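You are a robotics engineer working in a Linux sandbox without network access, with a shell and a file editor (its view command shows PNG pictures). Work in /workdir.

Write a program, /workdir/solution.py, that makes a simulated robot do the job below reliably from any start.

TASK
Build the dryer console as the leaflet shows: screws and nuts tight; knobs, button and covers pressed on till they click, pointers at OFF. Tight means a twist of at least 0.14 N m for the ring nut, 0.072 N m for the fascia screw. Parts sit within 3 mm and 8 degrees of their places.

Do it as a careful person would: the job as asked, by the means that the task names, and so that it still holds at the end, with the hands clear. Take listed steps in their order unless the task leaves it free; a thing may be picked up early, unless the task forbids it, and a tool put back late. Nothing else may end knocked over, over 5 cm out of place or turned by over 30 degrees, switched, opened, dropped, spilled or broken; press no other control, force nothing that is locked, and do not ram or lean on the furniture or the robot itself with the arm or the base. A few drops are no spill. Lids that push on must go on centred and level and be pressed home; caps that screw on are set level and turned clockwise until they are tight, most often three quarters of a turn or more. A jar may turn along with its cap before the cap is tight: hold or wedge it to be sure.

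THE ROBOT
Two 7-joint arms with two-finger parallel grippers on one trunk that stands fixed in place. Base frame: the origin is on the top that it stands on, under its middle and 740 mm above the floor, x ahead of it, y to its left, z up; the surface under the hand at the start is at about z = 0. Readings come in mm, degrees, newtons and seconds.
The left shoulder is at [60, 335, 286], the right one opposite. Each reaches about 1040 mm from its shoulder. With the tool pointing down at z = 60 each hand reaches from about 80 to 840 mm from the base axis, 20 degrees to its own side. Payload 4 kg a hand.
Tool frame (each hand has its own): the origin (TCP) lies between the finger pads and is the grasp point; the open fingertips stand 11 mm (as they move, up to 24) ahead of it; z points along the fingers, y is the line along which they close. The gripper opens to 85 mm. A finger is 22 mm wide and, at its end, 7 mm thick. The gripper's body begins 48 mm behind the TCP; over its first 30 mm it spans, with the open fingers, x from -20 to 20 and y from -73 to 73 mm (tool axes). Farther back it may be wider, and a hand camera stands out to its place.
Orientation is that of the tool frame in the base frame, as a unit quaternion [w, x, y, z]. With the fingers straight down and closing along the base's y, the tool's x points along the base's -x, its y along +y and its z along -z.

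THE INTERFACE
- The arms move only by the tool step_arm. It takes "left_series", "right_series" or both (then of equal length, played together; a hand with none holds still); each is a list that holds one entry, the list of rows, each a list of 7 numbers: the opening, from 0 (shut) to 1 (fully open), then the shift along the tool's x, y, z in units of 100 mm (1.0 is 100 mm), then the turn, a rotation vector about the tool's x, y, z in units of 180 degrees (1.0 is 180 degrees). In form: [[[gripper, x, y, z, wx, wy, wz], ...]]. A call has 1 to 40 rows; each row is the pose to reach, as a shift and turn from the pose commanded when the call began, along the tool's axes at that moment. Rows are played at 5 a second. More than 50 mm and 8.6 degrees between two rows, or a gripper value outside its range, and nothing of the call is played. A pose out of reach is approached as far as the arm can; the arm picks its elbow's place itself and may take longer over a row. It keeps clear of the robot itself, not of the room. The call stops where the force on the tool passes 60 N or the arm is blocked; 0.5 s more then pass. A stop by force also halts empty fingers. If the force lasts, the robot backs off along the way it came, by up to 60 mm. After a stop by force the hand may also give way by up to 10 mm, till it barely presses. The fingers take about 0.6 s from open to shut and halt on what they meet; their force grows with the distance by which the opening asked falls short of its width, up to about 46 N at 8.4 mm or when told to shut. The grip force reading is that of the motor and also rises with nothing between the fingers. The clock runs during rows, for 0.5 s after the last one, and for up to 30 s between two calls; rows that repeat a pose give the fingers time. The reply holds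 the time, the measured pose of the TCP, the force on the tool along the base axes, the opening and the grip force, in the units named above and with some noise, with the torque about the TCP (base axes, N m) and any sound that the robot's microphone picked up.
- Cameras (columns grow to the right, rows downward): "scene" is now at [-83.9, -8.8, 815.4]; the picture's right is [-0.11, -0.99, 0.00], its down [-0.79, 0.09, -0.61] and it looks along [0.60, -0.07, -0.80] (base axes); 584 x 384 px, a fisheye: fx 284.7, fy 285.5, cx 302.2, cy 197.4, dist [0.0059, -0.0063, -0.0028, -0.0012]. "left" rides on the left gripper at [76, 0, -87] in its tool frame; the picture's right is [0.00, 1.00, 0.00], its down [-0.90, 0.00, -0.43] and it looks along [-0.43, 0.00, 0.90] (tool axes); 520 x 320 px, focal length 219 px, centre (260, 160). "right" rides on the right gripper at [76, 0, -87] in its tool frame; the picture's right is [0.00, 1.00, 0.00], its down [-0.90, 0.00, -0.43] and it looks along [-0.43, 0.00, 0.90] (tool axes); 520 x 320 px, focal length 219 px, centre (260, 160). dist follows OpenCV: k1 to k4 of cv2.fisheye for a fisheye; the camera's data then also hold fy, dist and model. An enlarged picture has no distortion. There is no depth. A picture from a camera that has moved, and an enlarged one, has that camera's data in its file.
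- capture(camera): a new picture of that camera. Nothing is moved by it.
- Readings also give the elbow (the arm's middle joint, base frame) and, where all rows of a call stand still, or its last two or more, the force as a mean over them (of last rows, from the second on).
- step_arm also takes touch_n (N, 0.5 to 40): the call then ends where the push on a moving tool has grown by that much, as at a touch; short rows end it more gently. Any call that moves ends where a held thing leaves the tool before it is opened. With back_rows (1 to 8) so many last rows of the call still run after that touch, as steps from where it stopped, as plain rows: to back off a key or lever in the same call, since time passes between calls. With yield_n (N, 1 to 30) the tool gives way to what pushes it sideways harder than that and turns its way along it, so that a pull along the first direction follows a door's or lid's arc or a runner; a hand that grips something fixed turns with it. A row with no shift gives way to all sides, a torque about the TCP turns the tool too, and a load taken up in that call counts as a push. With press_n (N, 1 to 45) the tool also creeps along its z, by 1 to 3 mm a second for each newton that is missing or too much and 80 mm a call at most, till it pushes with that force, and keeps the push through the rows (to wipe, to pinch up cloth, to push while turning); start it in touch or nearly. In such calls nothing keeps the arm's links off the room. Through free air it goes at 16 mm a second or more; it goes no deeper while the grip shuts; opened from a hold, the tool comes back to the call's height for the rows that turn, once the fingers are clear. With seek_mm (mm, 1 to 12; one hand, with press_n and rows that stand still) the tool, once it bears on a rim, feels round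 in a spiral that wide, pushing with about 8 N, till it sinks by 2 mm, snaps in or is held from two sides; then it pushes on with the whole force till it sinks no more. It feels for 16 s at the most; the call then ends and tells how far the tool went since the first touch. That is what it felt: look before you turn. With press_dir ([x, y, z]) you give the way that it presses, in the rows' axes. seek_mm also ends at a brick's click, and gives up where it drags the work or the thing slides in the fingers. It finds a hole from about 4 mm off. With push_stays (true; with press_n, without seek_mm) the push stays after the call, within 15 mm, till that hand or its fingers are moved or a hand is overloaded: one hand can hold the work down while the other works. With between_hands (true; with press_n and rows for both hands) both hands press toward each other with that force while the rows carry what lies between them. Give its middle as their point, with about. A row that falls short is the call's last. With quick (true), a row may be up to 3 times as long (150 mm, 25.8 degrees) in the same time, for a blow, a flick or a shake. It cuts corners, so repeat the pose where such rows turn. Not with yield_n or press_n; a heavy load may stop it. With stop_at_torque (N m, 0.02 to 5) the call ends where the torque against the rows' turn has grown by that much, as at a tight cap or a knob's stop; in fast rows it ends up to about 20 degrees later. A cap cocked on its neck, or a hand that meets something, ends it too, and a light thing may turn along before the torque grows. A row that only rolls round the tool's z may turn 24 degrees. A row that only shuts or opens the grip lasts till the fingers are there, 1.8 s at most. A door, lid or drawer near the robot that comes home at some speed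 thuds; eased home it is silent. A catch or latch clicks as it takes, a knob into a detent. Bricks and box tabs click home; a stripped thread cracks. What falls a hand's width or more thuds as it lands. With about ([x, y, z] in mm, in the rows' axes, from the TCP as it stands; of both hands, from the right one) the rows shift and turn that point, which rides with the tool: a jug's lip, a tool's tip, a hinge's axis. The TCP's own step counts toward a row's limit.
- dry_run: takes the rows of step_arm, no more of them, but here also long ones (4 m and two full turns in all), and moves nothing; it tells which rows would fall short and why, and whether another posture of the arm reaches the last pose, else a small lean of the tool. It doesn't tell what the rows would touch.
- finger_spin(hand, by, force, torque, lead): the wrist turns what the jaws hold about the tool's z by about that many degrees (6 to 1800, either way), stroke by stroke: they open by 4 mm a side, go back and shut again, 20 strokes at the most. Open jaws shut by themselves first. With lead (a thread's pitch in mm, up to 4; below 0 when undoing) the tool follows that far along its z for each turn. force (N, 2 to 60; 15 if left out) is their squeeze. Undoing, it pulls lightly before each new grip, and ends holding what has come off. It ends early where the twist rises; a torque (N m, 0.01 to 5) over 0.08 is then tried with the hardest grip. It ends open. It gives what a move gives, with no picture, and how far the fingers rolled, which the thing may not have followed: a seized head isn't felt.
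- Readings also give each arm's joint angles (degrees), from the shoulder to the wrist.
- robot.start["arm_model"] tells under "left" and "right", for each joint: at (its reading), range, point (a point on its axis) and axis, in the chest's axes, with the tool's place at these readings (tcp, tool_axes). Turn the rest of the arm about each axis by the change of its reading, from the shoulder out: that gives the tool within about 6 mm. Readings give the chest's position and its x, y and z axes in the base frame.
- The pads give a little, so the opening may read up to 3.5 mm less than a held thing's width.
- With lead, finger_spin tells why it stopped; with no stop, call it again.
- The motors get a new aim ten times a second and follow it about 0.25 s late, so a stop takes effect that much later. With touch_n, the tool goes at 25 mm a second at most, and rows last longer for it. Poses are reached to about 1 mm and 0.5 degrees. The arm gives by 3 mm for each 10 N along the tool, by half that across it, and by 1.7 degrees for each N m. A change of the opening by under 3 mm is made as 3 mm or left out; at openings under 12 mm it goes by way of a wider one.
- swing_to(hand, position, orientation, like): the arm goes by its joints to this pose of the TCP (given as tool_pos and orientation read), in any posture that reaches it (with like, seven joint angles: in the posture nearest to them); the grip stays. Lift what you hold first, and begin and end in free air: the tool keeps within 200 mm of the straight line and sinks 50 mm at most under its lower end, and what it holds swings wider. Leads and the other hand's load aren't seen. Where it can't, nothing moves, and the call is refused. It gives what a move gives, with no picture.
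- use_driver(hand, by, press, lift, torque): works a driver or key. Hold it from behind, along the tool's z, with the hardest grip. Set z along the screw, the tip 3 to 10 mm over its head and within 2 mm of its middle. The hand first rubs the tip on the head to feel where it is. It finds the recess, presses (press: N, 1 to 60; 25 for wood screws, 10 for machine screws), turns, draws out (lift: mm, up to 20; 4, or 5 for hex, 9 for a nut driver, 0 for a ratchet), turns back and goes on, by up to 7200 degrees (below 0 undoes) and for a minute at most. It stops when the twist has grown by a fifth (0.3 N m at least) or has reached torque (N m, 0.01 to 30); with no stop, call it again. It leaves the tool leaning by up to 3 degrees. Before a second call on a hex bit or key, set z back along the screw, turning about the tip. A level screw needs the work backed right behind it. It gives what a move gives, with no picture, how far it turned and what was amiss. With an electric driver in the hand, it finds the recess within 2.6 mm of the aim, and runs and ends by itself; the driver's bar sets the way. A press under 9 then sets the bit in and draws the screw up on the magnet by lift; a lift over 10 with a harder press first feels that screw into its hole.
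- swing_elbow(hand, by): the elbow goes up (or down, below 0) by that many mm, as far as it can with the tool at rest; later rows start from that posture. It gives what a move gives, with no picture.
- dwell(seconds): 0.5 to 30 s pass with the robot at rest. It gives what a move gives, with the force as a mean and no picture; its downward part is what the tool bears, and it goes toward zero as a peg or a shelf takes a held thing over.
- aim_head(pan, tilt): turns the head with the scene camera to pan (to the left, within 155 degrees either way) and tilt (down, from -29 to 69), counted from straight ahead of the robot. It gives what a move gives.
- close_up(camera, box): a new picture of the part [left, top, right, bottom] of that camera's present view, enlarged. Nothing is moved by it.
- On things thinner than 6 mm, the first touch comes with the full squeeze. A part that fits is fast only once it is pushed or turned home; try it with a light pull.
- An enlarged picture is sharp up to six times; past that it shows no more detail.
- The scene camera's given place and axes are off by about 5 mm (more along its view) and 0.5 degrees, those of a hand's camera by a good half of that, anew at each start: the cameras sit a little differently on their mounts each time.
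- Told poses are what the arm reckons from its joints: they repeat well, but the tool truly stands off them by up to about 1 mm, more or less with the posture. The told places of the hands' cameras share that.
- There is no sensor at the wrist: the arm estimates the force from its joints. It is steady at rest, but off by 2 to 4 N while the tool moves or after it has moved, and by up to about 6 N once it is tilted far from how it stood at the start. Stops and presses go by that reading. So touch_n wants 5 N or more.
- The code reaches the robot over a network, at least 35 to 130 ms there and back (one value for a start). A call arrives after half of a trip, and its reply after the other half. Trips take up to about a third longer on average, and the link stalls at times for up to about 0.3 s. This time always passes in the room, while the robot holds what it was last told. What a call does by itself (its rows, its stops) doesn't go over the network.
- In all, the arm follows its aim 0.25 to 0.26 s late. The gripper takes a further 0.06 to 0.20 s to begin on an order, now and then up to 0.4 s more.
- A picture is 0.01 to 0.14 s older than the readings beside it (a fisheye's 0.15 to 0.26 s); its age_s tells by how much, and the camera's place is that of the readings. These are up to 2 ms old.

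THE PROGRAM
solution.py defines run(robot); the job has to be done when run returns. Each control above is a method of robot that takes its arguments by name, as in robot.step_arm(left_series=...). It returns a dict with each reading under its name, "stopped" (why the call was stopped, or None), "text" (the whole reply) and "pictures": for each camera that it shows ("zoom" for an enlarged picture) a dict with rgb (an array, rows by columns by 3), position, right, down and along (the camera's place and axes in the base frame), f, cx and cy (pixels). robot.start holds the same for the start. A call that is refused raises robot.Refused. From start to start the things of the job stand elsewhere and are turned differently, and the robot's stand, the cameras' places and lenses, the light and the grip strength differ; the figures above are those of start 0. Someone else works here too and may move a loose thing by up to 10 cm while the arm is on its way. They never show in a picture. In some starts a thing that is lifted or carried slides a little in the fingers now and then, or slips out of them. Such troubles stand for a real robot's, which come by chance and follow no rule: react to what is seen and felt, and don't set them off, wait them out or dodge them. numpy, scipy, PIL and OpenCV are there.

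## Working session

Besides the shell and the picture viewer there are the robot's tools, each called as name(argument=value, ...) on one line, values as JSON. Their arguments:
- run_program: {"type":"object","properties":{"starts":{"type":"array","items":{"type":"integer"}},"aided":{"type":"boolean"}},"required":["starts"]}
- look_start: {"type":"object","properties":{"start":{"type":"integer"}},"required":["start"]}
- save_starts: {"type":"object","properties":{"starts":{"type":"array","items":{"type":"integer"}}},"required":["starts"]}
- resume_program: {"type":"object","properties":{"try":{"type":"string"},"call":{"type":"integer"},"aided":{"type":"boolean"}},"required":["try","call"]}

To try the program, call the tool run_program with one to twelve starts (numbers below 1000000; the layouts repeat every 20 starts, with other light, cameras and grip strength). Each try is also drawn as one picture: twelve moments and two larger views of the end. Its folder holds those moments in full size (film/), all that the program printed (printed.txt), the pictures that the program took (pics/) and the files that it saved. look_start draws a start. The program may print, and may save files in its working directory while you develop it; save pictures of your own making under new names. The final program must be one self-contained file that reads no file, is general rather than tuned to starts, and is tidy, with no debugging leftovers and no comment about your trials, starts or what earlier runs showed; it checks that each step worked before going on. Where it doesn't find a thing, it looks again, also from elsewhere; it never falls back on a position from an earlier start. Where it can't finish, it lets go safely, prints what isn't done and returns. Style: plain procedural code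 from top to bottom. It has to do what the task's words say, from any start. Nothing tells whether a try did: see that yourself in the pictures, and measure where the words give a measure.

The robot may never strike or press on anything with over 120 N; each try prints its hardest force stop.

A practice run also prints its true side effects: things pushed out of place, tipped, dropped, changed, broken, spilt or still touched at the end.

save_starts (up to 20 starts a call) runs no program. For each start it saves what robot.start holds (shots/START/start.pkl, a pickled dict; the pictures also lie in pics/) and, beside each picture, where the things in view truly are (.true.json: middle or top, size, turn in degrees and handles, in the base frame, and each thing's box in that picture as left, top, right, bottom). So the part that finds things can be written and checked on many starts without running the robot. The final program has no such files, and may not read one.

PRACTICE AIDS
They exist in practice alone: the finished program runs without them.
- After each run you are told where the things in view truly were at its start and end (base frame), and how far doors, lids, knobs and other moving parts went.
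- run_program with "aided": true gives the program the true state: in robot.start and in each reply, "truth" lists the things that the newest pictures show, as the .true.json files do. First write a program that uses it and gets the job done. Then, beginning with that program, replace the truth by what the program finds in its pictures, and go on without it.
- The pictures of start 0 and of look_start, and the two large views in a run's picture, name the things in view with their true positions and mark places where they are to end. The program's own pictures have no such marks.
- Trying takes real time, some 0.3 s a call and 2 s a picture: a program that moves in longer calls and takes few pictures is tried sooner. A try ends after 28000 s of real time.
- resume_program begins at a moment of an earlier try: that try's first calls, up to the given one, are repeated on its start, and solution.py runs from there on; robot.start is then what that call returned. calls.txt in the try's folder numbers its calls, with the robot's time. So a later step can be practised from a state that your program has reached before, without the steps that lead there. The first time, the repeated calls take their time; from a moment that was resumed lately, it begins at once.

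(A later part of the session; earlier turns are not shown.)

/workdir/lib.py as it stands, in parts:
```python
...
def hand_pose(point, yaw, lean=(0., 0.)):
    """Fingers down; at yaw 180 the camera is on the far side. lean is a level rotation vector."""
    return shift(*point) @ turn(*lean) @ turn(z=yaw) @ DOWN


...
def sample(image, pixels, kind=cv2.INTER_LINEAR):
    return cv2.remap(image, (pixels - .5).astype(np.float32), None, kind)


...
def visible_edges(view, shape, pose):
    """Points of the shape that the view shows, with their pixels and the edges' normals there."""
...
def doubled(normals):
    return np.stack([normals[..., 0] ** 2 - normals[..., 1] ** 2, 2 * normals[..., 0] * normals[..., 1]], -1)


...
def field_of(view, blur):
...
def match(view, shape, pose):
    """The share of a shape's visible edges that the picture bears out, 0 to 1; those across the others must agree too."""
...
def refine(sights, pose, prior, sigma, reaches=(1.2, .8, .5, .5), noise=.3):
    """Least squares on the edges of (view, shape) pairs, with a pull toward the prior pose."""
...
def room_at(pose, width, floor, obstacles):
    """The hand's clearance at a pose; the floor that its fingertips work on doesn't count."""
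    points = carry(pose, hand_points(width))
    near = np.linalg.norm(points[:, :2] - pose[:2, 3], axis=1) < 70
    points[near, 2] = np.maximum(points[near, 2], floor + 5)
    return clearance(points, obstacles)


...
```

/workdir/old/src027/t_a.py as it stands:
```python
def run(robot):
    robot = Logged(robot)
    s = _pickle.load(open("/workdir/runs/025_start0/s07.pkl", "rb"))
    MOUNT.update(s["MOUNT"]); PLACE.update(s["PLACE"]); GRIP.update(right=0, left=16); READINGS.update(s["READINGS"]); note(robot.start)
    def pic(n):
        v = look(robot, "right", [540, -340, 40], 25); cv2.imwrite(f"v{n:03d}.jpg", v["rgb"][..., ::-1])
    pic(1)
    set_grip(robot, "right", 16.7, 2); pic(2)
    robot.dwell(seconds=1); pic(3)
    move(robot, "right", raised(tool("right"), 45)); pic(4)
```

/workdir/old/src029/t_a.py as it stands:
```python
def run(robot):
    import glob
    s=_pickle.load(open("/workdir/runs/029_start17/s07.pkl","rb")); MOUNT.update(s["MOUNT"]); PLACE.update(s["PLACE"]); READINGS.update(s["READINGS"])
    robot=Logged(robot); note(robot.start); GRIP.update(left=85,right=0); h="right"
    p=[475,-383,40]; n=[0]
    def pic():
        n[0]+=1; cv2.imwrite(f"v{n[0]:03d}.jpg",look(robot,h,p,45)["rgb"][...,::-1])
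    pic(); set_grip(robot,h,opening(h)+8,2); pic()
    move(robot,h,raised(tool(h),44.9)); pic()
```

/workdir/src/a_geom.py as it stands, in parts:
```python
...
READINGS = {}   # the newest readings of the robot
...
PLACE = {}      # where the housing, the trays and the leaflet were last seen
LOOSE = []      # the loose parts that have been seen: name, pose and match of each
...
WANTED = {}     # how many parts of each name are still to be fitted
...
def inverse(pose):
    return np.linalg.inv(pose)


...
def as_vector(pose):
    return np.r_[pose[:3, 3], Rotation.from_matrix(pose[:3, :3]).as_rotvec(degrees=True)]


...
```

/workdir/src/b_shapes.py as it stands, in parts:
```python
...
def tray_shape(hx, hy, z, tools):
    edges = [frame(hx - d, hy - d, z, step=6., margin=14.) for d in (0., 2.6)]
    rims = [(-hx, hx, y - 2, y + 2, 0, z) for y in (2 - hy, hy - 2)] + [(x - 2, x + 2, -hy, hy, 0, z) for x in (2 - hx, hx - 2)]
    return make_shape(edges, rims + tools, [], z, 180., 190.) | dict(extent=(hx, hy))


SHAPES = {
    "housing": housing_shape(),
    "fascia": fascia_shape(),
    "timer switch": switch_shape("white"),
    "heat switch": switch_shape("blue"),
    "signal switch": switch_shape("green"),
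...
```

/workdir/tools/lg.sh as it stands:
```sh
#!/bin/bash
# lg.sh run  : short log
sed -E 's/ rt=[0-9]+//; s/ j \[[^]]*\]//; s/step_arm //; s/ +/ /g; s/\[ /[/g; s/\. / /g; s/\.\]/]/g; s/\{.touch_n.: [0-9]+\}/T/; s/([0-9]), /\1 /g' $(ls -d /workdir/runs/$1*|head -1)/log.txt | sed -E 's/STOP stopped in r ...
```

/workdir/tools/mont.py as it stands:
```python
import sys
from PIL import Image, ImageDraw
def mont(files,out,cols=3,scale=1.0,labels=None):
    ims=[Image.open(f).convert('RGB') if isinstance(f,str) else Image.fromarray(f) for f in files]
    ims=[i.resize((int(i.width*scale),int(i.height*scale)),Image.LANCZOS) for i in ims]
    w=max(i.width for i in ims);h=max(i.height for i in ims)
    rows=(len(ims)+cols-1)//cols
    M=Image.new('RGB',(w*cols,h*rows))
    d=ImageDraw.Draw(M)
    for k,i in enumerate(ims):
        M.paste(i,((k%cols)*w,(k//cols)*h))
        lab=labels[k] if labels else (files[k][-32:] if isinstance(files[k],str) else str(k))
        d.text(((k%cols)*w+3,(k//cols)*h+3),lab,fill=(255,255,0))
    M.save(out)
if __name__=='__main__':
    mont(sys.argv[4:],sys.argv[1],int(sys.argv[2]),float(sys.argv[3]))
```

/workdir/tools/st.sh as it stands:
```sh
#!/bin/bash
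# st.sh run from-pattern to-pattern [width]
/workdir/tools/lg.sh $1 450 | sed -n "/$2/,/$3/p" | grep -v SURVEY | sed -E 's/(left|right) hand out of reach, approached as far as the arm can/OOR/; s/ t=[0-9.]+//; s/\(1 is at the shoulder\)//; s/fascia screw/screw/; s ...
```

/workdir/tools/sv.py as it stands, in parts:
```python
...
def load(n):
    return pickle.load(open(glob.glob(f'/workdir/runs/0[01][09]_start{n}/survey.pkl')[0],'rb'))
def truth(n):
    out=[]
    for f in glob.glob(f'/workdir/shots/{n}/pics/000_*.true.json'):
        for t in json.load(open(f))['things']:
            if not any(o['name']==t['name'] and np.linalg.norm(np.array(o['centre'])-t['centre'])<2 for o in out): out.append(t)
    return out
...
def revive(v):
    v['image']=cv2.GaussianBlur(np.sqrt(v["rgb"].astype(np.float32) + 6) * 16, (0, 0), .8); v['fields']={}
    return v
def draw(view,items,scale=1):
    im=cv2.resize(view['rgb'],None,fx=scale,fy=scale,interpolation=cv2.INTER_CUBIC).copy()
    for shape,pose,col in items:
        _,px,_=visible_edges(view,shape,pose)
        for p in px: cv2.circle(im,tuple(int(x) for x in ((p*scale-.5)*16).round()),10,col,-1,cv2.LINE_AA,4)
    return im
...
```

```bash
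cd /workdir && sed -n '/== step 8/,$p' runs/033_start32/log.txt | grep -E "speck" | head -8; cat tools/vv.sh; cat tools/sv.py; ls runs/033_start32 | grep -v -E "^v[0-9]|^p[0-9]" | head -30
```

```text
   speck v050 [386. 131.   4.] q=0.69 [392.  137.6   5.7  35.6 -70.   45.6]
   speck v051 [387. 131.   8.] q=0.66 [391.8 137.8   5.7  39.6 -68.5  50.6]
   speck v052 [388. 131.   8.] q=0.76 [392.2 137.6   5.7  39.6 -68.5  50.6]
   speck v053 [388. 131.   8.] q=0.70 [393.3 136.    5.7  27.8 -72.4  35.6]
   speck v054 [387. 131.   8.] q=0.73 [391.9 137.    5.7  31.7 -71.2  40.6]
   speck v055 [403. 150.   8.] q=0.20 [391.  144.    5.7  51.2 -63.2  65.5]
   speck v056 [ 576. -121.    4.] q=-0.27 [ 573.8 -144.     1.7  -55.   -61.1  -70.5]
   speck v057 [388. 135.   4.] q=0.64 [391.4 136.4   5.7  27.8 -72.4  35.6]
#!/bin/bash
# vv.sh run cols scale [numbers...] : montage of overlays
d=$(ls -d /workdir/runs/$1*|head -1); c=$2; s=$3; shift 3; rm -f /workdir/view/a.png; cd $d
if [ $# = 0 ]; then f=$(ls v*.jpg); else f=""; for n in "$@"; do f="$f $(printf v%03d.jpg $n)"; done; fi
python3 /workdir/tools/mont.py /workdir/view/a.png $c $s $f 2>&1 | tail -1
import sys,pickle,glob,json
sys.path.insert(0,'/workdir'); sys.path.insert(0,'/workdir/tools')
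import numpy as np, cv2
from mont import mont
def load(n):
    return pickle.load(open(glob.glob(f'/workdir/runs/0[01][09]_start{n}/survey.pkl')[0],'rb'))
def truth(n):
    out=[]
    for f in glob.glob(f'/workdir/shots/{n}/pics/000_*.true.json'):
        for t in json.load(open(f))['things']:
            if not any(o['name']==t['name'] and np.linalg.norm(np.array(o['centre'])-t['centre'])<2 for o in out): out.append(t)
    return out
import lib
from lib import *
def revive(v):
    v['image']=cv2.GaussianBlur(np.sqrt(v["rgb"].astype(np.float32) + 6) * 16, (0, 0), .8); v['fields']={}
    return v
def draw(view,items,scale=1):
    im=cv2.resize(view['rgb'],None,fx=scale,fy=scale,interpolation=cv2.INTER_CUBIC).copy()
    for shape,pose,col in items:
        _,px,_=visible_edges(view,shape,pose)
        for p in px: cv2.circle(im,tuple(int(x) for x in ((p*scale-.5)*16).round()),10,col,-1,cv2.LINE_AA,4)
    return im
def crop(view,im,point,half,scale=1,out=None):
    p=project(view,np.array(point,float))*scale
    c=cv2.getRectSubPix(im,(int(2*half*scale),int(2*half*scale)),(float(p[0]),float(p[1])))
    return c if out is None else cv2.resize(c,(out,out),interpolation=cv2.INTER_CUBIC)
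calls.txt
film
film.png
log.txt
moves.pkl
pics
printed.txt
s00.pkl
s01.pkl
s02.pkl
s03.pkl
s04.pkl
s05.pkl
s06.pkl
s07.pkl
s08.pkl
solution.py
```

```bash
cd /workdir && tools/vv.sh 033_start32 3 0.9 50 51 52 53 54 57
```

```text
(no output)
```

View /workdir/view/a.png

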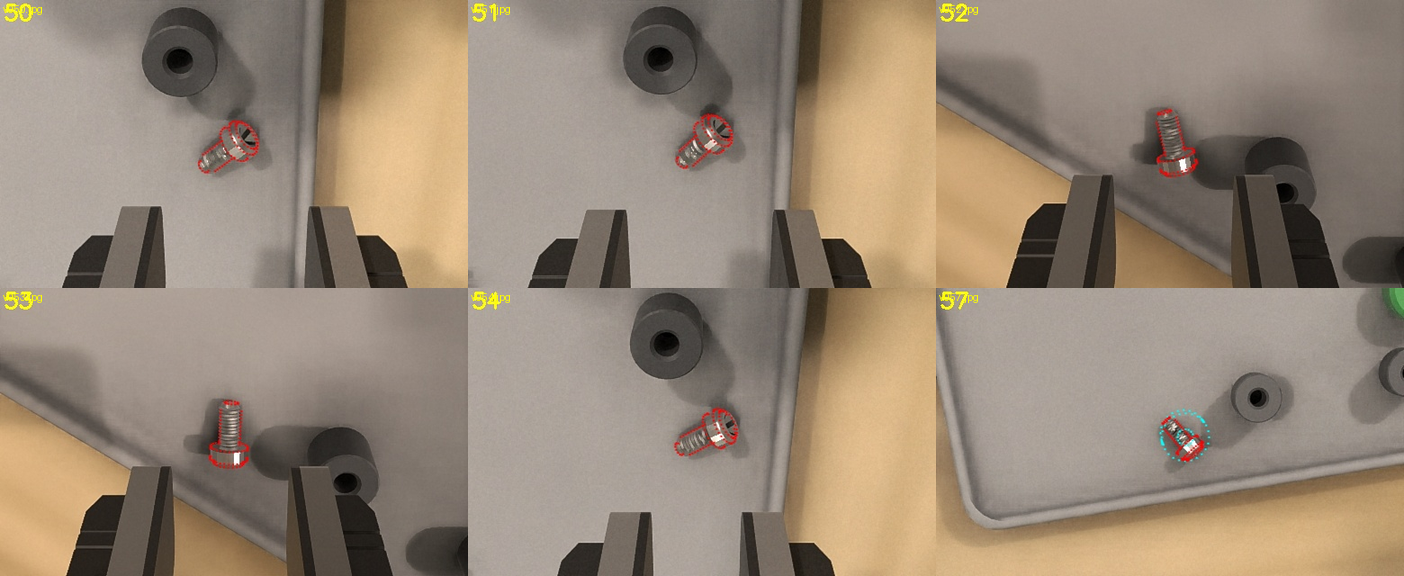

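```bash
cd /workdir && ls runs | tr '\n' ' '; echo; for d in runs/02[3-9]* runs/03*; do n=$(grep -c "== step" $d/log.txt 2>/dev/null); s=$(awk '/== step/{st=$3" "$4" "$5} /left the tool/{printf "[%s %s %s] ", st, $1, $4}' $d/log.txt 2>/dev/null); echo "$(basename $d) steps=$n $s"; done
```

```text
002_start0 003_start0 004_start0 005_start0 006_start0 008_start0 008_start17 008_start9 009_start0 009_start1 009_start2 009_start3 009_start4 009_start5 009_start6 009_start7 009_start8 009_start9 010_start10 010_start11 010_start12 010_start13 010_start14 010_start15 010_start16 010_start17 010_start18 010_start19 011_start0 012_start0 013_start0 014_start0 015_start0 016_start0 017_start0 018_start0 019_start0 020_start0 021_start0 022_start0 023_start0 024_start0 024_start1 024_start2 024_start3 025_start0 025_start1 025_start2 025_start3 025_start4 025_start5 025_start6 025_start7 026_start0 027_start0 027_start10 027_start11 027_start12 027_start13 027_start14 027_start15 027_start3 027_start4 027_start6 027_start8 027_start9 028_start16 029_start10 029_start12 029_start13 029_start15 029_start16 029_start17 029_start18 029_start19 029_start3 029_start6 030_start17 031_start19 032_start13 033_start32 033_start33 033_start35 033_start37 
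023_start0 steps=0 
024_start0 steps=8 [6 fascia call 159 take<bring] 
024_start1 steps=9 
024_start2 steps=8 [1 heat switch 70 travel<line_up] 
024_start3 steps=8 
025_start0 steps=8 
025_start1 steps=18 
025_start2 steps=18 
025_start3 steps=17 
025_start4 steps=9 
025_start5 steps=18 
025_start6 steps=9 
025_start7 steps=18 
026_start0 steps=0 
027_start0 steps=18 
027_start10 steps=9 
027_start11 steps=18 
027_start12 steps=9 
027_start13 steps=5 
027_start14 steps=18 
027_start15 steps=8 
027_start3 steps=9 
027_start4 steps=18 
027_start6 steps=9 
027_start8 steps=18 
027_start9 steps=18 
028_start16 steps= 
029_start10 steps=18 
029_start12 steps=9 
029_start13 steps=16 [6 fascia call 143 travel<line_up] [6 fascia call 155 travel<line_up] [15 control knob 519 travel<overview] [15 control knob 534 travel<overview] [15 control knob 555 travel<line_up] [15 control knob 583 travel<overview] [15 control knob 598 travel<overview] [15 control knob 631 travel<overview] [15 control knob 652 travel<line_up] [15 control knob 667 travel<overview] [15 control knob 682 travel<overview] 
029_start15 steps=9 
029_start16 steps=0 
029_start17 steps=9 
029_start18 steps=18 
029_start19 steps=18 
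029_start3 steps=18 
029_start6 steps=18 
030_start17 steps=0 
031_start19 steps=0 
032_start13 steps=0 
033_start32 steps=9 [8 fascia screw 1995 travel<line_up] 
033_start33 steps=18 
033_start35 steps=18 
033_start37 steps=3 [1 heat switch 72 feel_down<line_up] [2 signal switch 98 travel<line_up] 
```

```bash
cd /workdir; cat tools/t9.py; cat tools/ed.py; cat src/t_a.py
```

```text
import sys,time,os; sys.path.insert(0,'/workdir/tools')
from sv import *
np.set_printoptions(precision=1,suppress=True,linewidth=170)
d=glob.glob(f'/workdir/runs/{sys.argv[1]}')[0]
s=pickle.load(open(d+'/s00.pkl','rb'))
PLACE.update(s['PLACE']); LOOSE[:]=s['LOOSE']; WANTED.update(s['WANTED']); READINGS.update(s['READINGS'])
only=sys.argv[2:] 
I=lambda a:' '.join(str(int(round(x))) for x in a)
for name,seat in STEPS:
    parts=[p for p in LOOSE if p['name']==name and p['match']>.55]
    if not parts: print(sys.argv[1],name,'MISSING'); add_to_housing(name,seat); continue
    part=max(parts,key=promise)
    for i in range(4):
        t=time.time()
        w=plan(part,seat,0)
        if w is None: print(sys.argv[1],name,"NO GRIP",round(time.time()-t,1)); break
        pl=PLACE['housing']@w['target']@inverse(w['held'])
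        if not only or any(o in name for o in only) or w['lean'] or i: print(sys.argv[1],name[-6:],w['hand'][0],round(w['span']),w['lean'],'|',I(hand_terms(w['hand'],part['pose']@inverse(w['held']))[:4]),'->',I(w['target'][[0,2],3]),'| tilt',I([tilt_of(pl@DOWN)]),f'slack {slack(w["hand"],pl):.0f} room {w["room"]:.0f} {time.time()-t:.1f}s')
        part['pose']=raised(PLACE['housing']@w['target'],w['stop'])
        if is_on(part,seat): break
    forget(part); add_to_housing(name,seat)
def sub(p,*pairs):
    s=open('/workdir/src/'+p).read()
    for a,b in pairs:
        assert a in s,(p,a)
        s=s.replace(a,b)
    open('/workdir/src/'+p,'w').write(s)
def block(p,a,b,new):
    s=open('/workdir/src/'+p).read(); i=s.index(a); j=s.index(b,i+1) if b else len(s)
    open('/workdir/src/'+p,'w').write(s[:i]+new+s[j:])
def run(robot):
    import glob
    note(robot.start); h="right"
    S=[_pickle.load(open(f,"rb")) for f in glob.glob("/workdir/runs/029_start*/s07.pkl")+["/workdir/runs/027_start3/s07.pkl"] if "029_start3" not in f]
    s=min(S,key=lambda s:apart(s["PLACE"]["housing"],tool(h))); MOUNT.update(s["MOUNT"]); PLACE.update(s["PLACE"])
    robot=Logged(robot); GRIP.update(left=85,right=0); n=[0]
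    p=carry(PLACE["housing"],[108,0,40])
    def pic():
        n[0]+=1; cv2.imwrite(f"v{n[0]:03d}.jpg",look(robot,h,p,26)["rgb"][...,::-1])
    pic()
    for i in range(3):
        play(robot,h,[shift(2*np.cos(a),2*np.sin(a),1.)@turn(z=.5*np.sin(2.4*a)) for a in np.radians(np.arange(0,1080,60))]+[np.eye(4)])
        feel_down(robot,h,tool(h),5); pic()
        if tool(h)[2,3]<54.3: break
```

```bash
cd /workdir && cat > /tmp/a1.py <<'E'
import sys; sys.path.insert(0,'/workdir/tools')
from sv import *
np.set_printoptions(precision=1,suppress=True,linewidth=170)
d='runs/033_start32/'
s=pickle.load(open(d+'s08.pkl','rb'))
PLACE.update(s['PLACE']); LOOSE[:]=s['LOOSE']; WANTED.update(s['WANTED']); READINGS.update(s['READINGS'])
print({k:as_vector(p) for k,p in PLACE.items()})
print([(p['name'],p['pose'][:3,3],round(p['match'],2)) for p in LOOSE])
ims=[]
for n in (50,53,57):
    v=revive(pickle.load(open(d+f'v{n:03d}.pkl','rb')))
    v['covers']=v['covers'][:1]
    ims.append(draw(v,[(SHAPES['knob tray'],PLACE['knob tray'],(255,0,0))]+[(SHAPES['post'],p['pose'],(0,255,0)) for p in LOOSE if p['name']=='post']))
cv2.imwrite('view/a.png',np.hstack(ims)[...,::-1])
print(room_at(hand_pose([387,131,29],99),26.5,4,[(PLACE['knob tray'],SHAPES['knob tray'])]))
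for t in truth(12):
    if 'tray' in t['name'] or 'screw' in t['name']: print(t)
E
python3 /tmp/a1.py
```

```text
{'leaflet': array([353.5, -71.7,   0. ,   0. ,   0. ,  90.8]), 'housing': array([ 536.6, -217. ,    0.2,   -0. ,   -0.1,   99.5]), 'switch tray': array([ 596.4, -553.6,    0. ,    0. ,    0. ,   96.4]), 'knob tray': array([531.9, 136.5,   0. ,   0. ,   0. ,  99.3])}
[('end cover', array([ 495. , -609.1,    4. ]), 0.69), ('end cover', array([ 453.4, -478.4,    0.5]), 0.77), ('fascia screw', array([390.4, 137.9,   1.7]), 0.64), ('ring nut', array([655.8, 154.3,   4. ]), 0.85), ('ring nut', array([524.4, 133. ,   4. ]), 0.86), ('ring nut', array([590. , 143.6,   4. ]), 0.86), ('start button', array([434.6,  55.1,   4. ]), 0.7), ('control knob', array([534.6,  76.8,   4. ]), 0.63), ('control knob', array([599.6,  87.3,   4. ]), 0.74), ('control knob', array([664.6,  97.8,   4. ]), 0.76), ('post', array([399.2, 107.3,   2.8]), 0.71), ('post', array([406.9,  57.7,   2.2]), 0.69)]
1.1357353922901439
```

View /workdir/view/a.png

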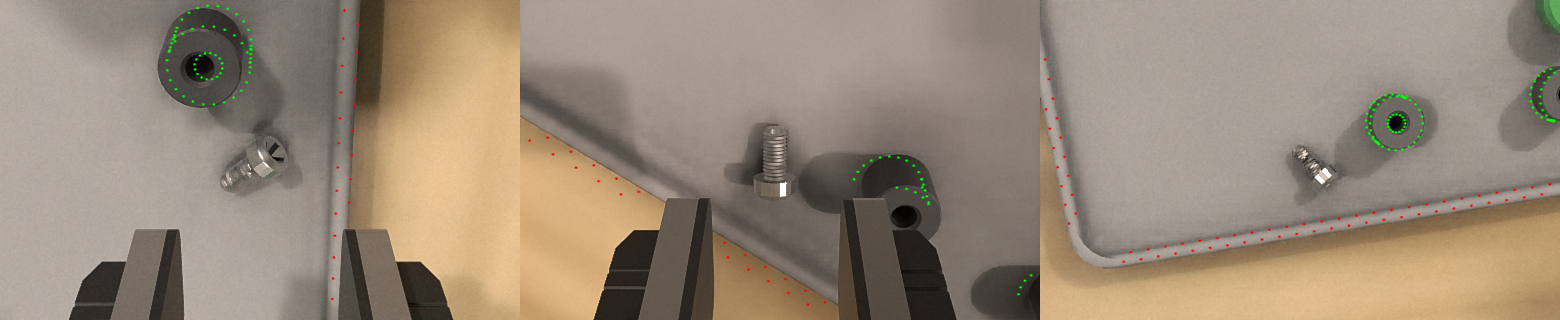

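```bash
cd /workdir && cat > /tmp/a2.py <<'E'
import sys,os; sys.path.insert(0,'/workdir/tools')
from sv import *
np.set_printoptions(precision=2,suppress=True,linewidth=170)
for run in ('033_start32','033_start33','033_start35'):
  d=f'runs/{run}/'
  s=pickle.load(open(d+'s08.pkl','rb'))
  for name in ('knob tray','switch tray'):
    P=s['PLACE'][name]
    views=[]
    for f in sorted(glob.glob(d+'p0[1-6].pkl'))+sorted(glob.glob(d+'v0[0-9][0-9].pkl'))[:75]:
        v=pickle.load(open(f,'rb')); v['covers']=v['covers'][:1]
        if len(visible_edges(v,SHAPES[name],P)[0])>20: views.append(revive(v))
    views=views[:4]+views[4:][-10:]
    res=[]
    hx0,hy0=SHAPES[name]['extent']
    for z in (9,10.5,12,13.5,15,17.5):
      for hx in np.arange(hx0-3,hx0+4,1.):
        for hy in np.arange(hy0-3,hy0+5,1.):
            sh=tray_shape(hx,hy,z,[])
            if (hx-hx0)-(hy-hy0)*.57>1.6 or (hx-hx0)-(hy-hy0)*.57<-1.6: continue
            sights=[(v,sh) for v in views]
            p=refine(sights,P,P,[3,3,.01,.01,.01,.5],(2.5,1.5,1))
            res.append((np.mean([match(v,sh,p) for v in views[:4]])+np.mean([np.clip((sample(field_of(v,2.),visible_edges(v,sh,p)[1][None])[0]*doubled(visible_edges(v,sh,p)[2])).sum(1),0,1).mean() for v in views[4:]]),z,hx,hy,as_vector(inverse(P)@p)[[0,1,5]]))
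    res.sort(key=lambda r:-r[0])
    print(run,name,len(views)); [print('  ',round(r[0],3),*r[1:]) for r in res[:4]]
E
time python3 /tmp/a2.py 2>&1 | tail -40
```

```text
033_start32 knob tray 14
   1.459 9 95.0 164.0 [ 0.51  0.42 -0.07]
   1.45 10.5 93.0 164.0 [-0.96  0.26 -0.03]
   1.446 9 93.0 163.0 [-0.62  1.5   0.01]
   1.442 9 95.0 165.0 [ 0.53 -0.44 -0.06]
033_start32 switch tray 14
   1.144 13.5 88.0 161.0 [ 1.45 -0.39  0.04]
   1.139 13.5 89.0 162.0 [ 0.36 -0.68  0.07]
   1.139 10.5 90.0 163.0 [-0.91 -0.37  0.12]
   1.137 10.5 90.0 164.0 [-0.87 -1.75  0.07]
033_start33 knob tray 14
   1.605 12 94.0 164.0 [-0.42  0.3  -0.01]
   1.598 12 94.0 163.0 [-0.42  1.35 -0.01]
   1.588 12 94.0 165.0 [-0.41 -0.66 -0.01]
   1.586 12 94.0 166.0 [-0.42 -1.52 -0.02]
033_start33 switch tray 14
   1.217 12 89.0 163.0 [-1.19 -0.8  -0.07]
   1.214 12 89.0 166.0 [-1.19 -0.71 -0.07]
   1.214 12 89.0 164.0 [-1.18  0.66 -0.08]
   1.196 12 89.0 162.0 [-1.2  -0.36 -0.08]
033_start35 knob tray 9
   1.599 12 94.0 164.0 [0.38 0.28 0.11]
   1.578 12 94.0 163.0 [0.39 1.35 0.12]
   1.576 12 94.0 165.0 [ 0.39 -0.8   0.11]
   1.575 12 94.0 166.0 [ 0.39 -1.67  0.11]
033_start35 switch tray 14
   1.216 10.5 89.0 164.0 [-0.35  0.14  0.06]
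   1.185 10.5 89.0 165.0 [-0.33 -1.01  0.06]
   1.179 10.5 88.0 164.0 [1.05 0.15 0.12]
   1.177 10.5 89.0 163.0 [-0.32  0.15  0.07]
real	0m52.161s
user	0m52.192s
sys	0m0.240s
```

```bash
cd /workdir && tools/st.sh 033_start37 "== step 0" "^10[0-9] " 170 | grep -v -E "speck|post q" | sed -n 14,75p
```

```text
58 feel_down<line_up r 1 T [473.6 -326.3 56.4] F [-0.5 0.3 0.5] w 33.9 41.9 
 fit v009 timer switch q=0.66 [473.8 -326.2 18.1 0.2 -0.2 91 ] d [0.1 0 -0.3 -0 -0.3 0 ] 
 fit v009 timer switch q=0.66 [473.7 -326.2 18 0.1 -0.3 91 ] d [0 0 -0.1 0 -0.2 0 ] W
 fit v009 housing q=0.76 [470.9 -170.7 0.6 -0.4 -0.2 91.1] d [-0 0.2 0.9 -0.4 0.1 0 ] 
60 lower r 1 [473.8 -325.8 54.6] F [-0.1 0.5 0.4] w 33.9 42.6 
61 feel_down<lower r 1 T [473.0 -325.6 43.1] F [-3.4 1.0 2.3] w 33.9 41.6 
62 release r 3 [473.5 -325.7 41.6] F [-0.3 0.2 -0.6] w 41.7 0.0 
63 release r 2 [473.7 -325.6 87.1] F [-1.0 -0.1 0.8] w 41.7 0.1 
 fit v010 housing q=0.70 [470.8 -171.5 0.5 -0.2 -0.2 91.1] d [-0.8 0.3 0.6 -0.3 0 -0 ] 
 fit v010 timer switch q=0.65 [474.5 -326.6 6.1 -0.1 -0.1 91 ] d [0 -0.7 0.5 0.1 -0 -0.1] 
== step 1 heat switch call 64
 plan right w 45.9 lean 0 hand [522 -562 42 181 0 0] target [-82 0 5 0 0 0] 0.0s
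65 travel<approach r 8 [522.8 -561.8 86.7] F [-0.6 0.8 1.3] w 45.6 0.1 
 fit v011 heat switch q=0.69 [522.7 -562 4.2 0 -0 89.9] d [0.3 -0.4 0.2 0 -0 -0.7] 
 plan right w 45.9 lean 0 hand [523 -562 42 180 0 0] target [-82 0 5 0 0 0] 0.0s
67 take r 1 [522.6 -562.0 61.6] F [0.1 -0.2 0.3] w 45.6 0.0 
68 feel_down<take r 1 T [522.0 -562.0 42.4] F [0.1 0.1 -0.2] w 45.6 0.2 
69 take r 1 [522.1 -562.2 42.6] F [-0.1 0.9 1.3] w 33.9 41.9 
70 travel<line_up r 10 [472.1 -253.1 76.0] F [-0.4 1.2 -0.3] w 33.9 41.5 
 fit v012 heat switch q=0.65 [472.7 -253.4 36.8 -0.7 -1.1 91 ] d [-0.3 0 0.5 0.1 0.9 0 ] 
 fit v012 heat switch q=0.59 [472.4 -253.4 36.7 0.7 0.4 91 ] d [0 0 0.5 -0 -1 0.1] W
 fit v012 housing q=0.67 [470.7 -171.3 0.1 -0.2 -0.1 91 ] d [0.2 0.4 0.1 -0.2 0 -0.1] 
72 feel_down<line_up r 1 T [472.8 -252.8 65.8] F [-1.3 0.5 -0.1] w 11.7 41.8 STOP the held thing left the tool; the commanded pose is now the measured one
73 travel<put_back r 10 [521.6 -562.6 82.2] F [-0.9 0.5 0.6] w 11.7 41.7 
74 feel_down<put_back r 2 T [523.0 -562.4 63.8] F [0.3 0.6 -1.3] w 11.7 41.8 TOUCH 
75 release<put_back r 3 [521.9 -562.3 64.0] F [0.0 0.8 -0.4] w 20.3 0.1 
76 release<put_back r 2 [521.8 -561.8 109.5] F [-1.0 0.2 -1.2] w 20.3 0.0 
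!! MISHAP it slipped from the fingers
77 back_off<back_off r 1 [521.9 -562.1 115.3] F [0.0 -0.1 -0.9] w 20.3 0.0 
 plan right w 45.9 lean 0 hand [523 -562 42 180 0 0] target [-82 0 5 0 0 0] 0.0s
78 travel<approach r 1 [522.6 -561.4 86.5] F [-1.2 1.3 0.8] w 46.4 0.0 
 fit v013 heat switch q=0.68 [520.9 -562.2 4.2 0 -0.1 90.2] d [-0.2 1.8 0.2 -0 -0.1 0.3] 
 plan right w 45.9 lean 0 hand [521 -562 42 180 0 0] target [-82 0 5 0 0 0] 0.0s
80 take r 1 [521.6 -562.7 62.1] F [-0.4 -0.8 0.0] w 46.4 0.1 
81 feel_down<take r 1 T [520.2 -561.6 41.4] F [-1.1 1.0 0.6] w 46.4 0.0 
82 take r 1 [520.2 -562.1 41.4] F [-1.3 0.4 0.6] w 33.9 41.8 
83 travel<line_up r 10 [471.5 -252.9 74.8] F [-1.5 -0.4 0.3] w 33.9 41.7 
 fit v014 heat switch q=0.62 [472.1 -253.3 36.9 -1.5 -1.1 91.1] d [-0.6 -0 0.4 -0.1 1.3 0 ] 
 fit v014 heat switch q=0.60 [472.3 -253.3 37.4 -0.4 0 91.1] d [0 -0 -0.2 -0.2 -0.2 0.1] W
 fit v014 housing q=0.53 [470.4 -171.6 0 -0.1 -0.1 91 ] d [-0.3 0.5 0.1 -0.2 0 -0 ] 
85 feel_down<line_up r 1 T [471.3 -253.9 54.8] F [-0.1 1.0 -0.1] w 33.9 41.1 
 fit v015 heat switch q=0.62 [470.9 -253.9 16.9 -0.3 -0.5 90.8] d [-0.3 -0.1 0.2 0.1 0.1 -0 ] 
 fit v015 heat switch q=0.60 [470.5 -253.9 16.5 1.2 1.1 90.7] d [0 -0.1 0.6 0 -1.9 0 ] W
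 fit v015 housing q=0.55 [470.7 -171 0.3 -0.2 -0.2 91 ] d [0.6 -0.3 0.3 -0.2 -0 0 ] 
87 lower r 1 [472.7 -253.0 54.7] F [-0.9 0.9 0.6] w 33.9 41.6 
88 feel_down<lower r 1 T [472.1 -253.5 42.3] F [-2.9 -0.4 7.0] w 33.9 41.9 
89 ease_off<release r 1 [472.2 -253.5 42.4] F [-3.2 0.1 4.9] w 33.9 42.3 
90 release r 3 [472.1 -253.4 42.3] F [-0.5 0.0 1.4] w 41.7 0.1 
91 release r 2 [472.9 -253.7 86.6] F [-2.2 0.5 0.6] w 41.7 0.1 
 fit v016 housing q=0.54 [471 -171 0.3 -0.2 -0.2 91.1] d [0 -0.3 0.3 -0.3 0 0 ] 
 fit v016 heat switch q=0.62 [473.1 -253.2 5.8 -0.2 -0.2 91 ] d [-0.3 -0.5 0.5 0 0 -0 ] 
 fit v016 heat switch q=0.64 [473.9 -253.2 7 -0.4 -0.3 91 ] d [-0.3 -1.3 1.7 -0.1 0.1 -0 ] W
== step 2 signal switch call 92
 plan right w 45.9 lean 0 hand [666 -562 42 181 0 0] target [-9 0 5 0 0 0] 0.0s
93 travel<approach r 11 [665.7 -562.0 85.6] F [-1.3 0.9 0.2] w 45.6 0.0 
 fit v017 signal switch q=0.66 [666.7 -562.4 4.2 0.1 -0 90 ] d [-0 -0.3 0.2 0 -0.1 -0.7] 
 plan right w 45.9 lean 0 hand [667 -562 42 180 0 0] target [-9 0 5 0 0 0] 0.0s
95 take r 1 [667.5 -562.2 61.7] F [-0.6 0.4 0.5] w 45.6 0.1 
96 feel_down<take r 1 T [666.8 -562.1 42.0] F [-0.6 0.2 1.1] w 45.6 0.2 
97 take r 1 [666.9 -562.1 42.4] F [-0.8 0.3 1.1] w 33.9 42.0 
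98 travel<line_up r 13 [578.1 -389.8 114.3] F [-1.0 1.6 -0.5] w 0.0 33.6 STOP the held thing left the tool; the commanded pose is now the measured one
!! MISHAP it slipped from the fingers
```

View /workdir/runs/033_start37/film.png

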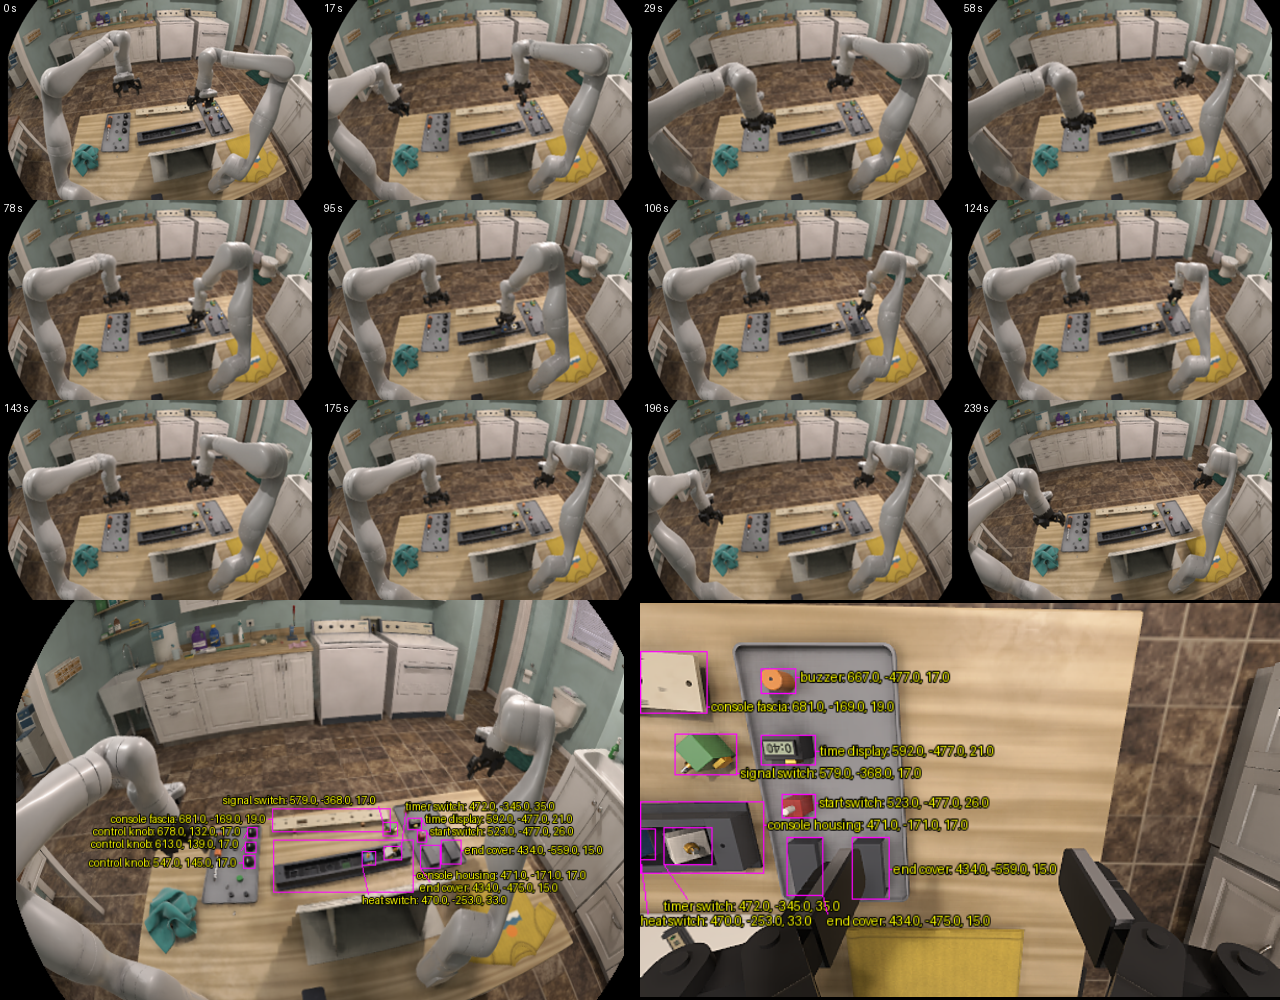

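```bash
cd /workdir && grep -n -E "take<bring" runs/033_start32/log.txt | awk '{print $1,$8,$9,$10,$15,$16,$17}' | tail -32 | tr '\n' ';'; echo; grep -B12 -A3 "^1995 " runs/033_start32/log.txt | cut -c1-210 | sed -E 's/ j \[.*\]//'; sed -n '/== step 8/,$p' runs/033_start32/log.txt | grep speck | sed -E 's/.*speck (v[0-9]+) \[([^]]*)\] q=([-0-9.]+).*/\3 \1 \2/' | sort -rn | head -40 | tr -s ' ' | tr '\n' ';'
```

```text
34:52 [655.9, -593.1, 60.4] w 46.4 0.0;36:54 [656.7, -592.8, 43.7] w 34.0 38.6;56:66 [585.3, -601.4, 61.8] w 45.5 0.0;58:68 [584.4, -601.4, 42.1] w 34.0 38.4;79:80 [727.7, -584.6, 61.2] w 45.5 0.0;81:82 [728.7, -585.0, 42.0] w 34.0 38.8;102:94 [717.6, -499.1, 60.3] w 33.7 0.1;104:96 [718.1, -499.2, 40.7] w 22.0 39.1;132:116 [646.8, -507.3, 61.1] w 56.3 0.1;134:118 [646.5, -509.2, 40.9] w 43.9 38.8;160:136 [575.1, -516.9, 62.1] w 33.7 0.1;162:138 [574.8, -516.2, 44.0] w 22.0 38.4;188:156 [669.3, -199.6, 45.9] w 69.7 0.1;190:158 [670.9, -200.5, 36.9] w 58.0 38.7;219:175 [309.0, 129.4, 45.8] w 20.3 0.0;221:177 [310.0, 130.1, 25.6] w 8.8 38.0;254:200 [573.6, -424.4, 78.3] w 20.9 0.0;256:202 [572.5, -424.4, 65.3] w 8.8 38.6;303:237 [388.0, 132.5, 47.9] w 25.9 0.1;316:246 [392.9, 135.4, 48.7] w 21.6 0.0;318:248 [393.3, 136.8, 27.9] w 4.0 34.6;319:249 [392.0, 137.5, 27.8] w 21.2 0.4;1211:816 [562.1, -228.4, 82.6] w 26.8 0.0;1213:818 [562.3, -229.4, 61.9] w 0.0 29.0;1214:819 [562.1, -229.3, 61.9] w 26.8 0.0;3098:1992 [572.5, -428.2, 82.3] w 20.3 0.1;3100:1994 [572.3, -428.4, 62.3] w 8.8 38.8;3604:2306 [392.5, 466.3, 44.9] w 26.5 0.1;3619:2316 [393.9, 461.4, 45.0] w 26.5 0.0;
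   speck v1342 [ 358. -302.    4.] q=-0.01 [ 351.8 -314.5    1.7  -66.4  -53.8  -85. ]
   fit v1343 post q=0.21 [ 716.  -328.7    4.    -0.     0.    -0. ] d [12.5 -3.7 -0.  -0.   0.  -0. ] W
   speck v1343 [ 703. -325.    4.] q=0.13 [ 705.3 -342.7    1.7  -58.9  -58.9  -75.3]
   SURVEY p71 {'leaflet': [353.0, -72.0, 91.0], 'housing': [536.0, -217.0, 100.0], 'switch ': [596.0, -554.0, 96.0], 'knob tr': [532.0, 137.0, 99.0]} [('fascia sc', 565, -417, 0.41), ('end cover', 484, -644, 0.
   plan right w 20.7 lean 0 hand [ 570. -428.   64.  114.    0.   -0.] target [150.   0.  40.   0. -76.   0.] 0.3s
1990 t=1441.2 rt=3830 travel<approach step_arm r 12  [570.7, -428.0, 107.4] F [-2.7, -0.8, -0.5] w 20.3 0.1 
   fit v1344 housing q=0.87 [ 536.1 -217.5   -0.1    0.     0.    99.6] d [-0.7 -0.3 -0.1  0.  -0.  -0.1] 
   speck v1344 [ 569. -424.   42.] q=0.60 [ 564.4 -419.3   39.7   84.7  -37.7  108.4]
   plan right w 20.7 lean 0 hand [ 572. -428.   63.  132.    0.    0.] target [150.   0.  40.   0. -76.   0.] 0.5s
1992 t=1443.2 rt=3835 take<bring step_arm r 3  [572.5, -428.2, 82.3] F [-1.5, -1.3, 0.3] w 20.3 0.1 
1993 t=1445.0 rt=3841 feel_down<take step_arm r 1 {'touch_n': 7} [572.5, -428.2, 62.2] F [-2.9, 0.3, 2.4] w 20.3 0.0 STOP stopped in row 1 (right hand): the force on the tool chan
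1994 t=1446.1 rt=3847 take<bring step_arm r 1  [572.3, -428.4, 62.3] F [-3.6, -0.5, 1.6] w 8.8 38.8 
1995 t=1449.0 rt=3879 travel<line_up step_arm r 11  [512.5, -82.1, 85.7] F [-3.5, 0.1, 0.0] w 0.0 31.0 STOP stopped in row 11 (right hand): the held thing left the tool; the com
!! MISHAP it slipped from the fingers
1996 t=1449.9 rt=3885 back_off<back_off step_arm r 1  [513.1, -82.3, 115.6] F [-2.0, -0.6, 0.9] w 0.0 31.1 
1997 t=1453.8 rt=3894 travel<overview step_arm r 14  [471.8, -81.6, 309.6] F [-2.4, 0.0, -1.0] w 85.1 0.1 
0.76 v052 388. 131. 8.;0.73 v054 387. 131. 8.;0.70 v235 383. 128. 4.;0.70 v1320 386. 133. 4.;0.70 v1139 385. 131. 8.;0.70 v1002 387. 134. 4.;0.70 v053 388. 131. 8.;0.69 v795 386. 132. 4.;0.69 v575 387. 134. 4.;0.69 v346 389. 135. 4.;0.69 v236 388. 136. 4.;0.69 v1246 379. 128. 4.;0.69 v1116 383. 124. 4.;0.69 v1115 385. 133. 4.;0.69 v050 386. 131. 4.;0.68 v892 385. 132. 4.;0.68 v808 385. 133. 4.;0.68 v576 380. 128. 4.;0.68 v262 388. 135. 4.;0.68 v1227 389. 133. 4.;0.68 v1019 381. 129. 4.;0.67 v798 379. 126. 4.;0.67 v672 383. 127. 4.;0.67 v440 384. 131. 4.;0.67 v334 381. 127. 4.;0.67 v259 385. 131. 8.;0.67 v155 381. 130. 4.;0.67 v153 388. 136. 4.;0.67 v141 388. 133. 4.;0.67 v139 380. 128. 4.;0.67 v122 387. 134. 4.;0.66 v779 381. 128. 4.;0.66 v563 381. 128. 4.;0.66 v557 387. 135. 4.;0.66 v1321 383. 124. 4.;0.66 v1237 386. 134. 4.;0.66 v1036 379. 129. 4.;0.66 v1021 389. 134. 4.;0.66 v1009 381. 127. 4.;0.66 v051 387. 131. 8.;
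```

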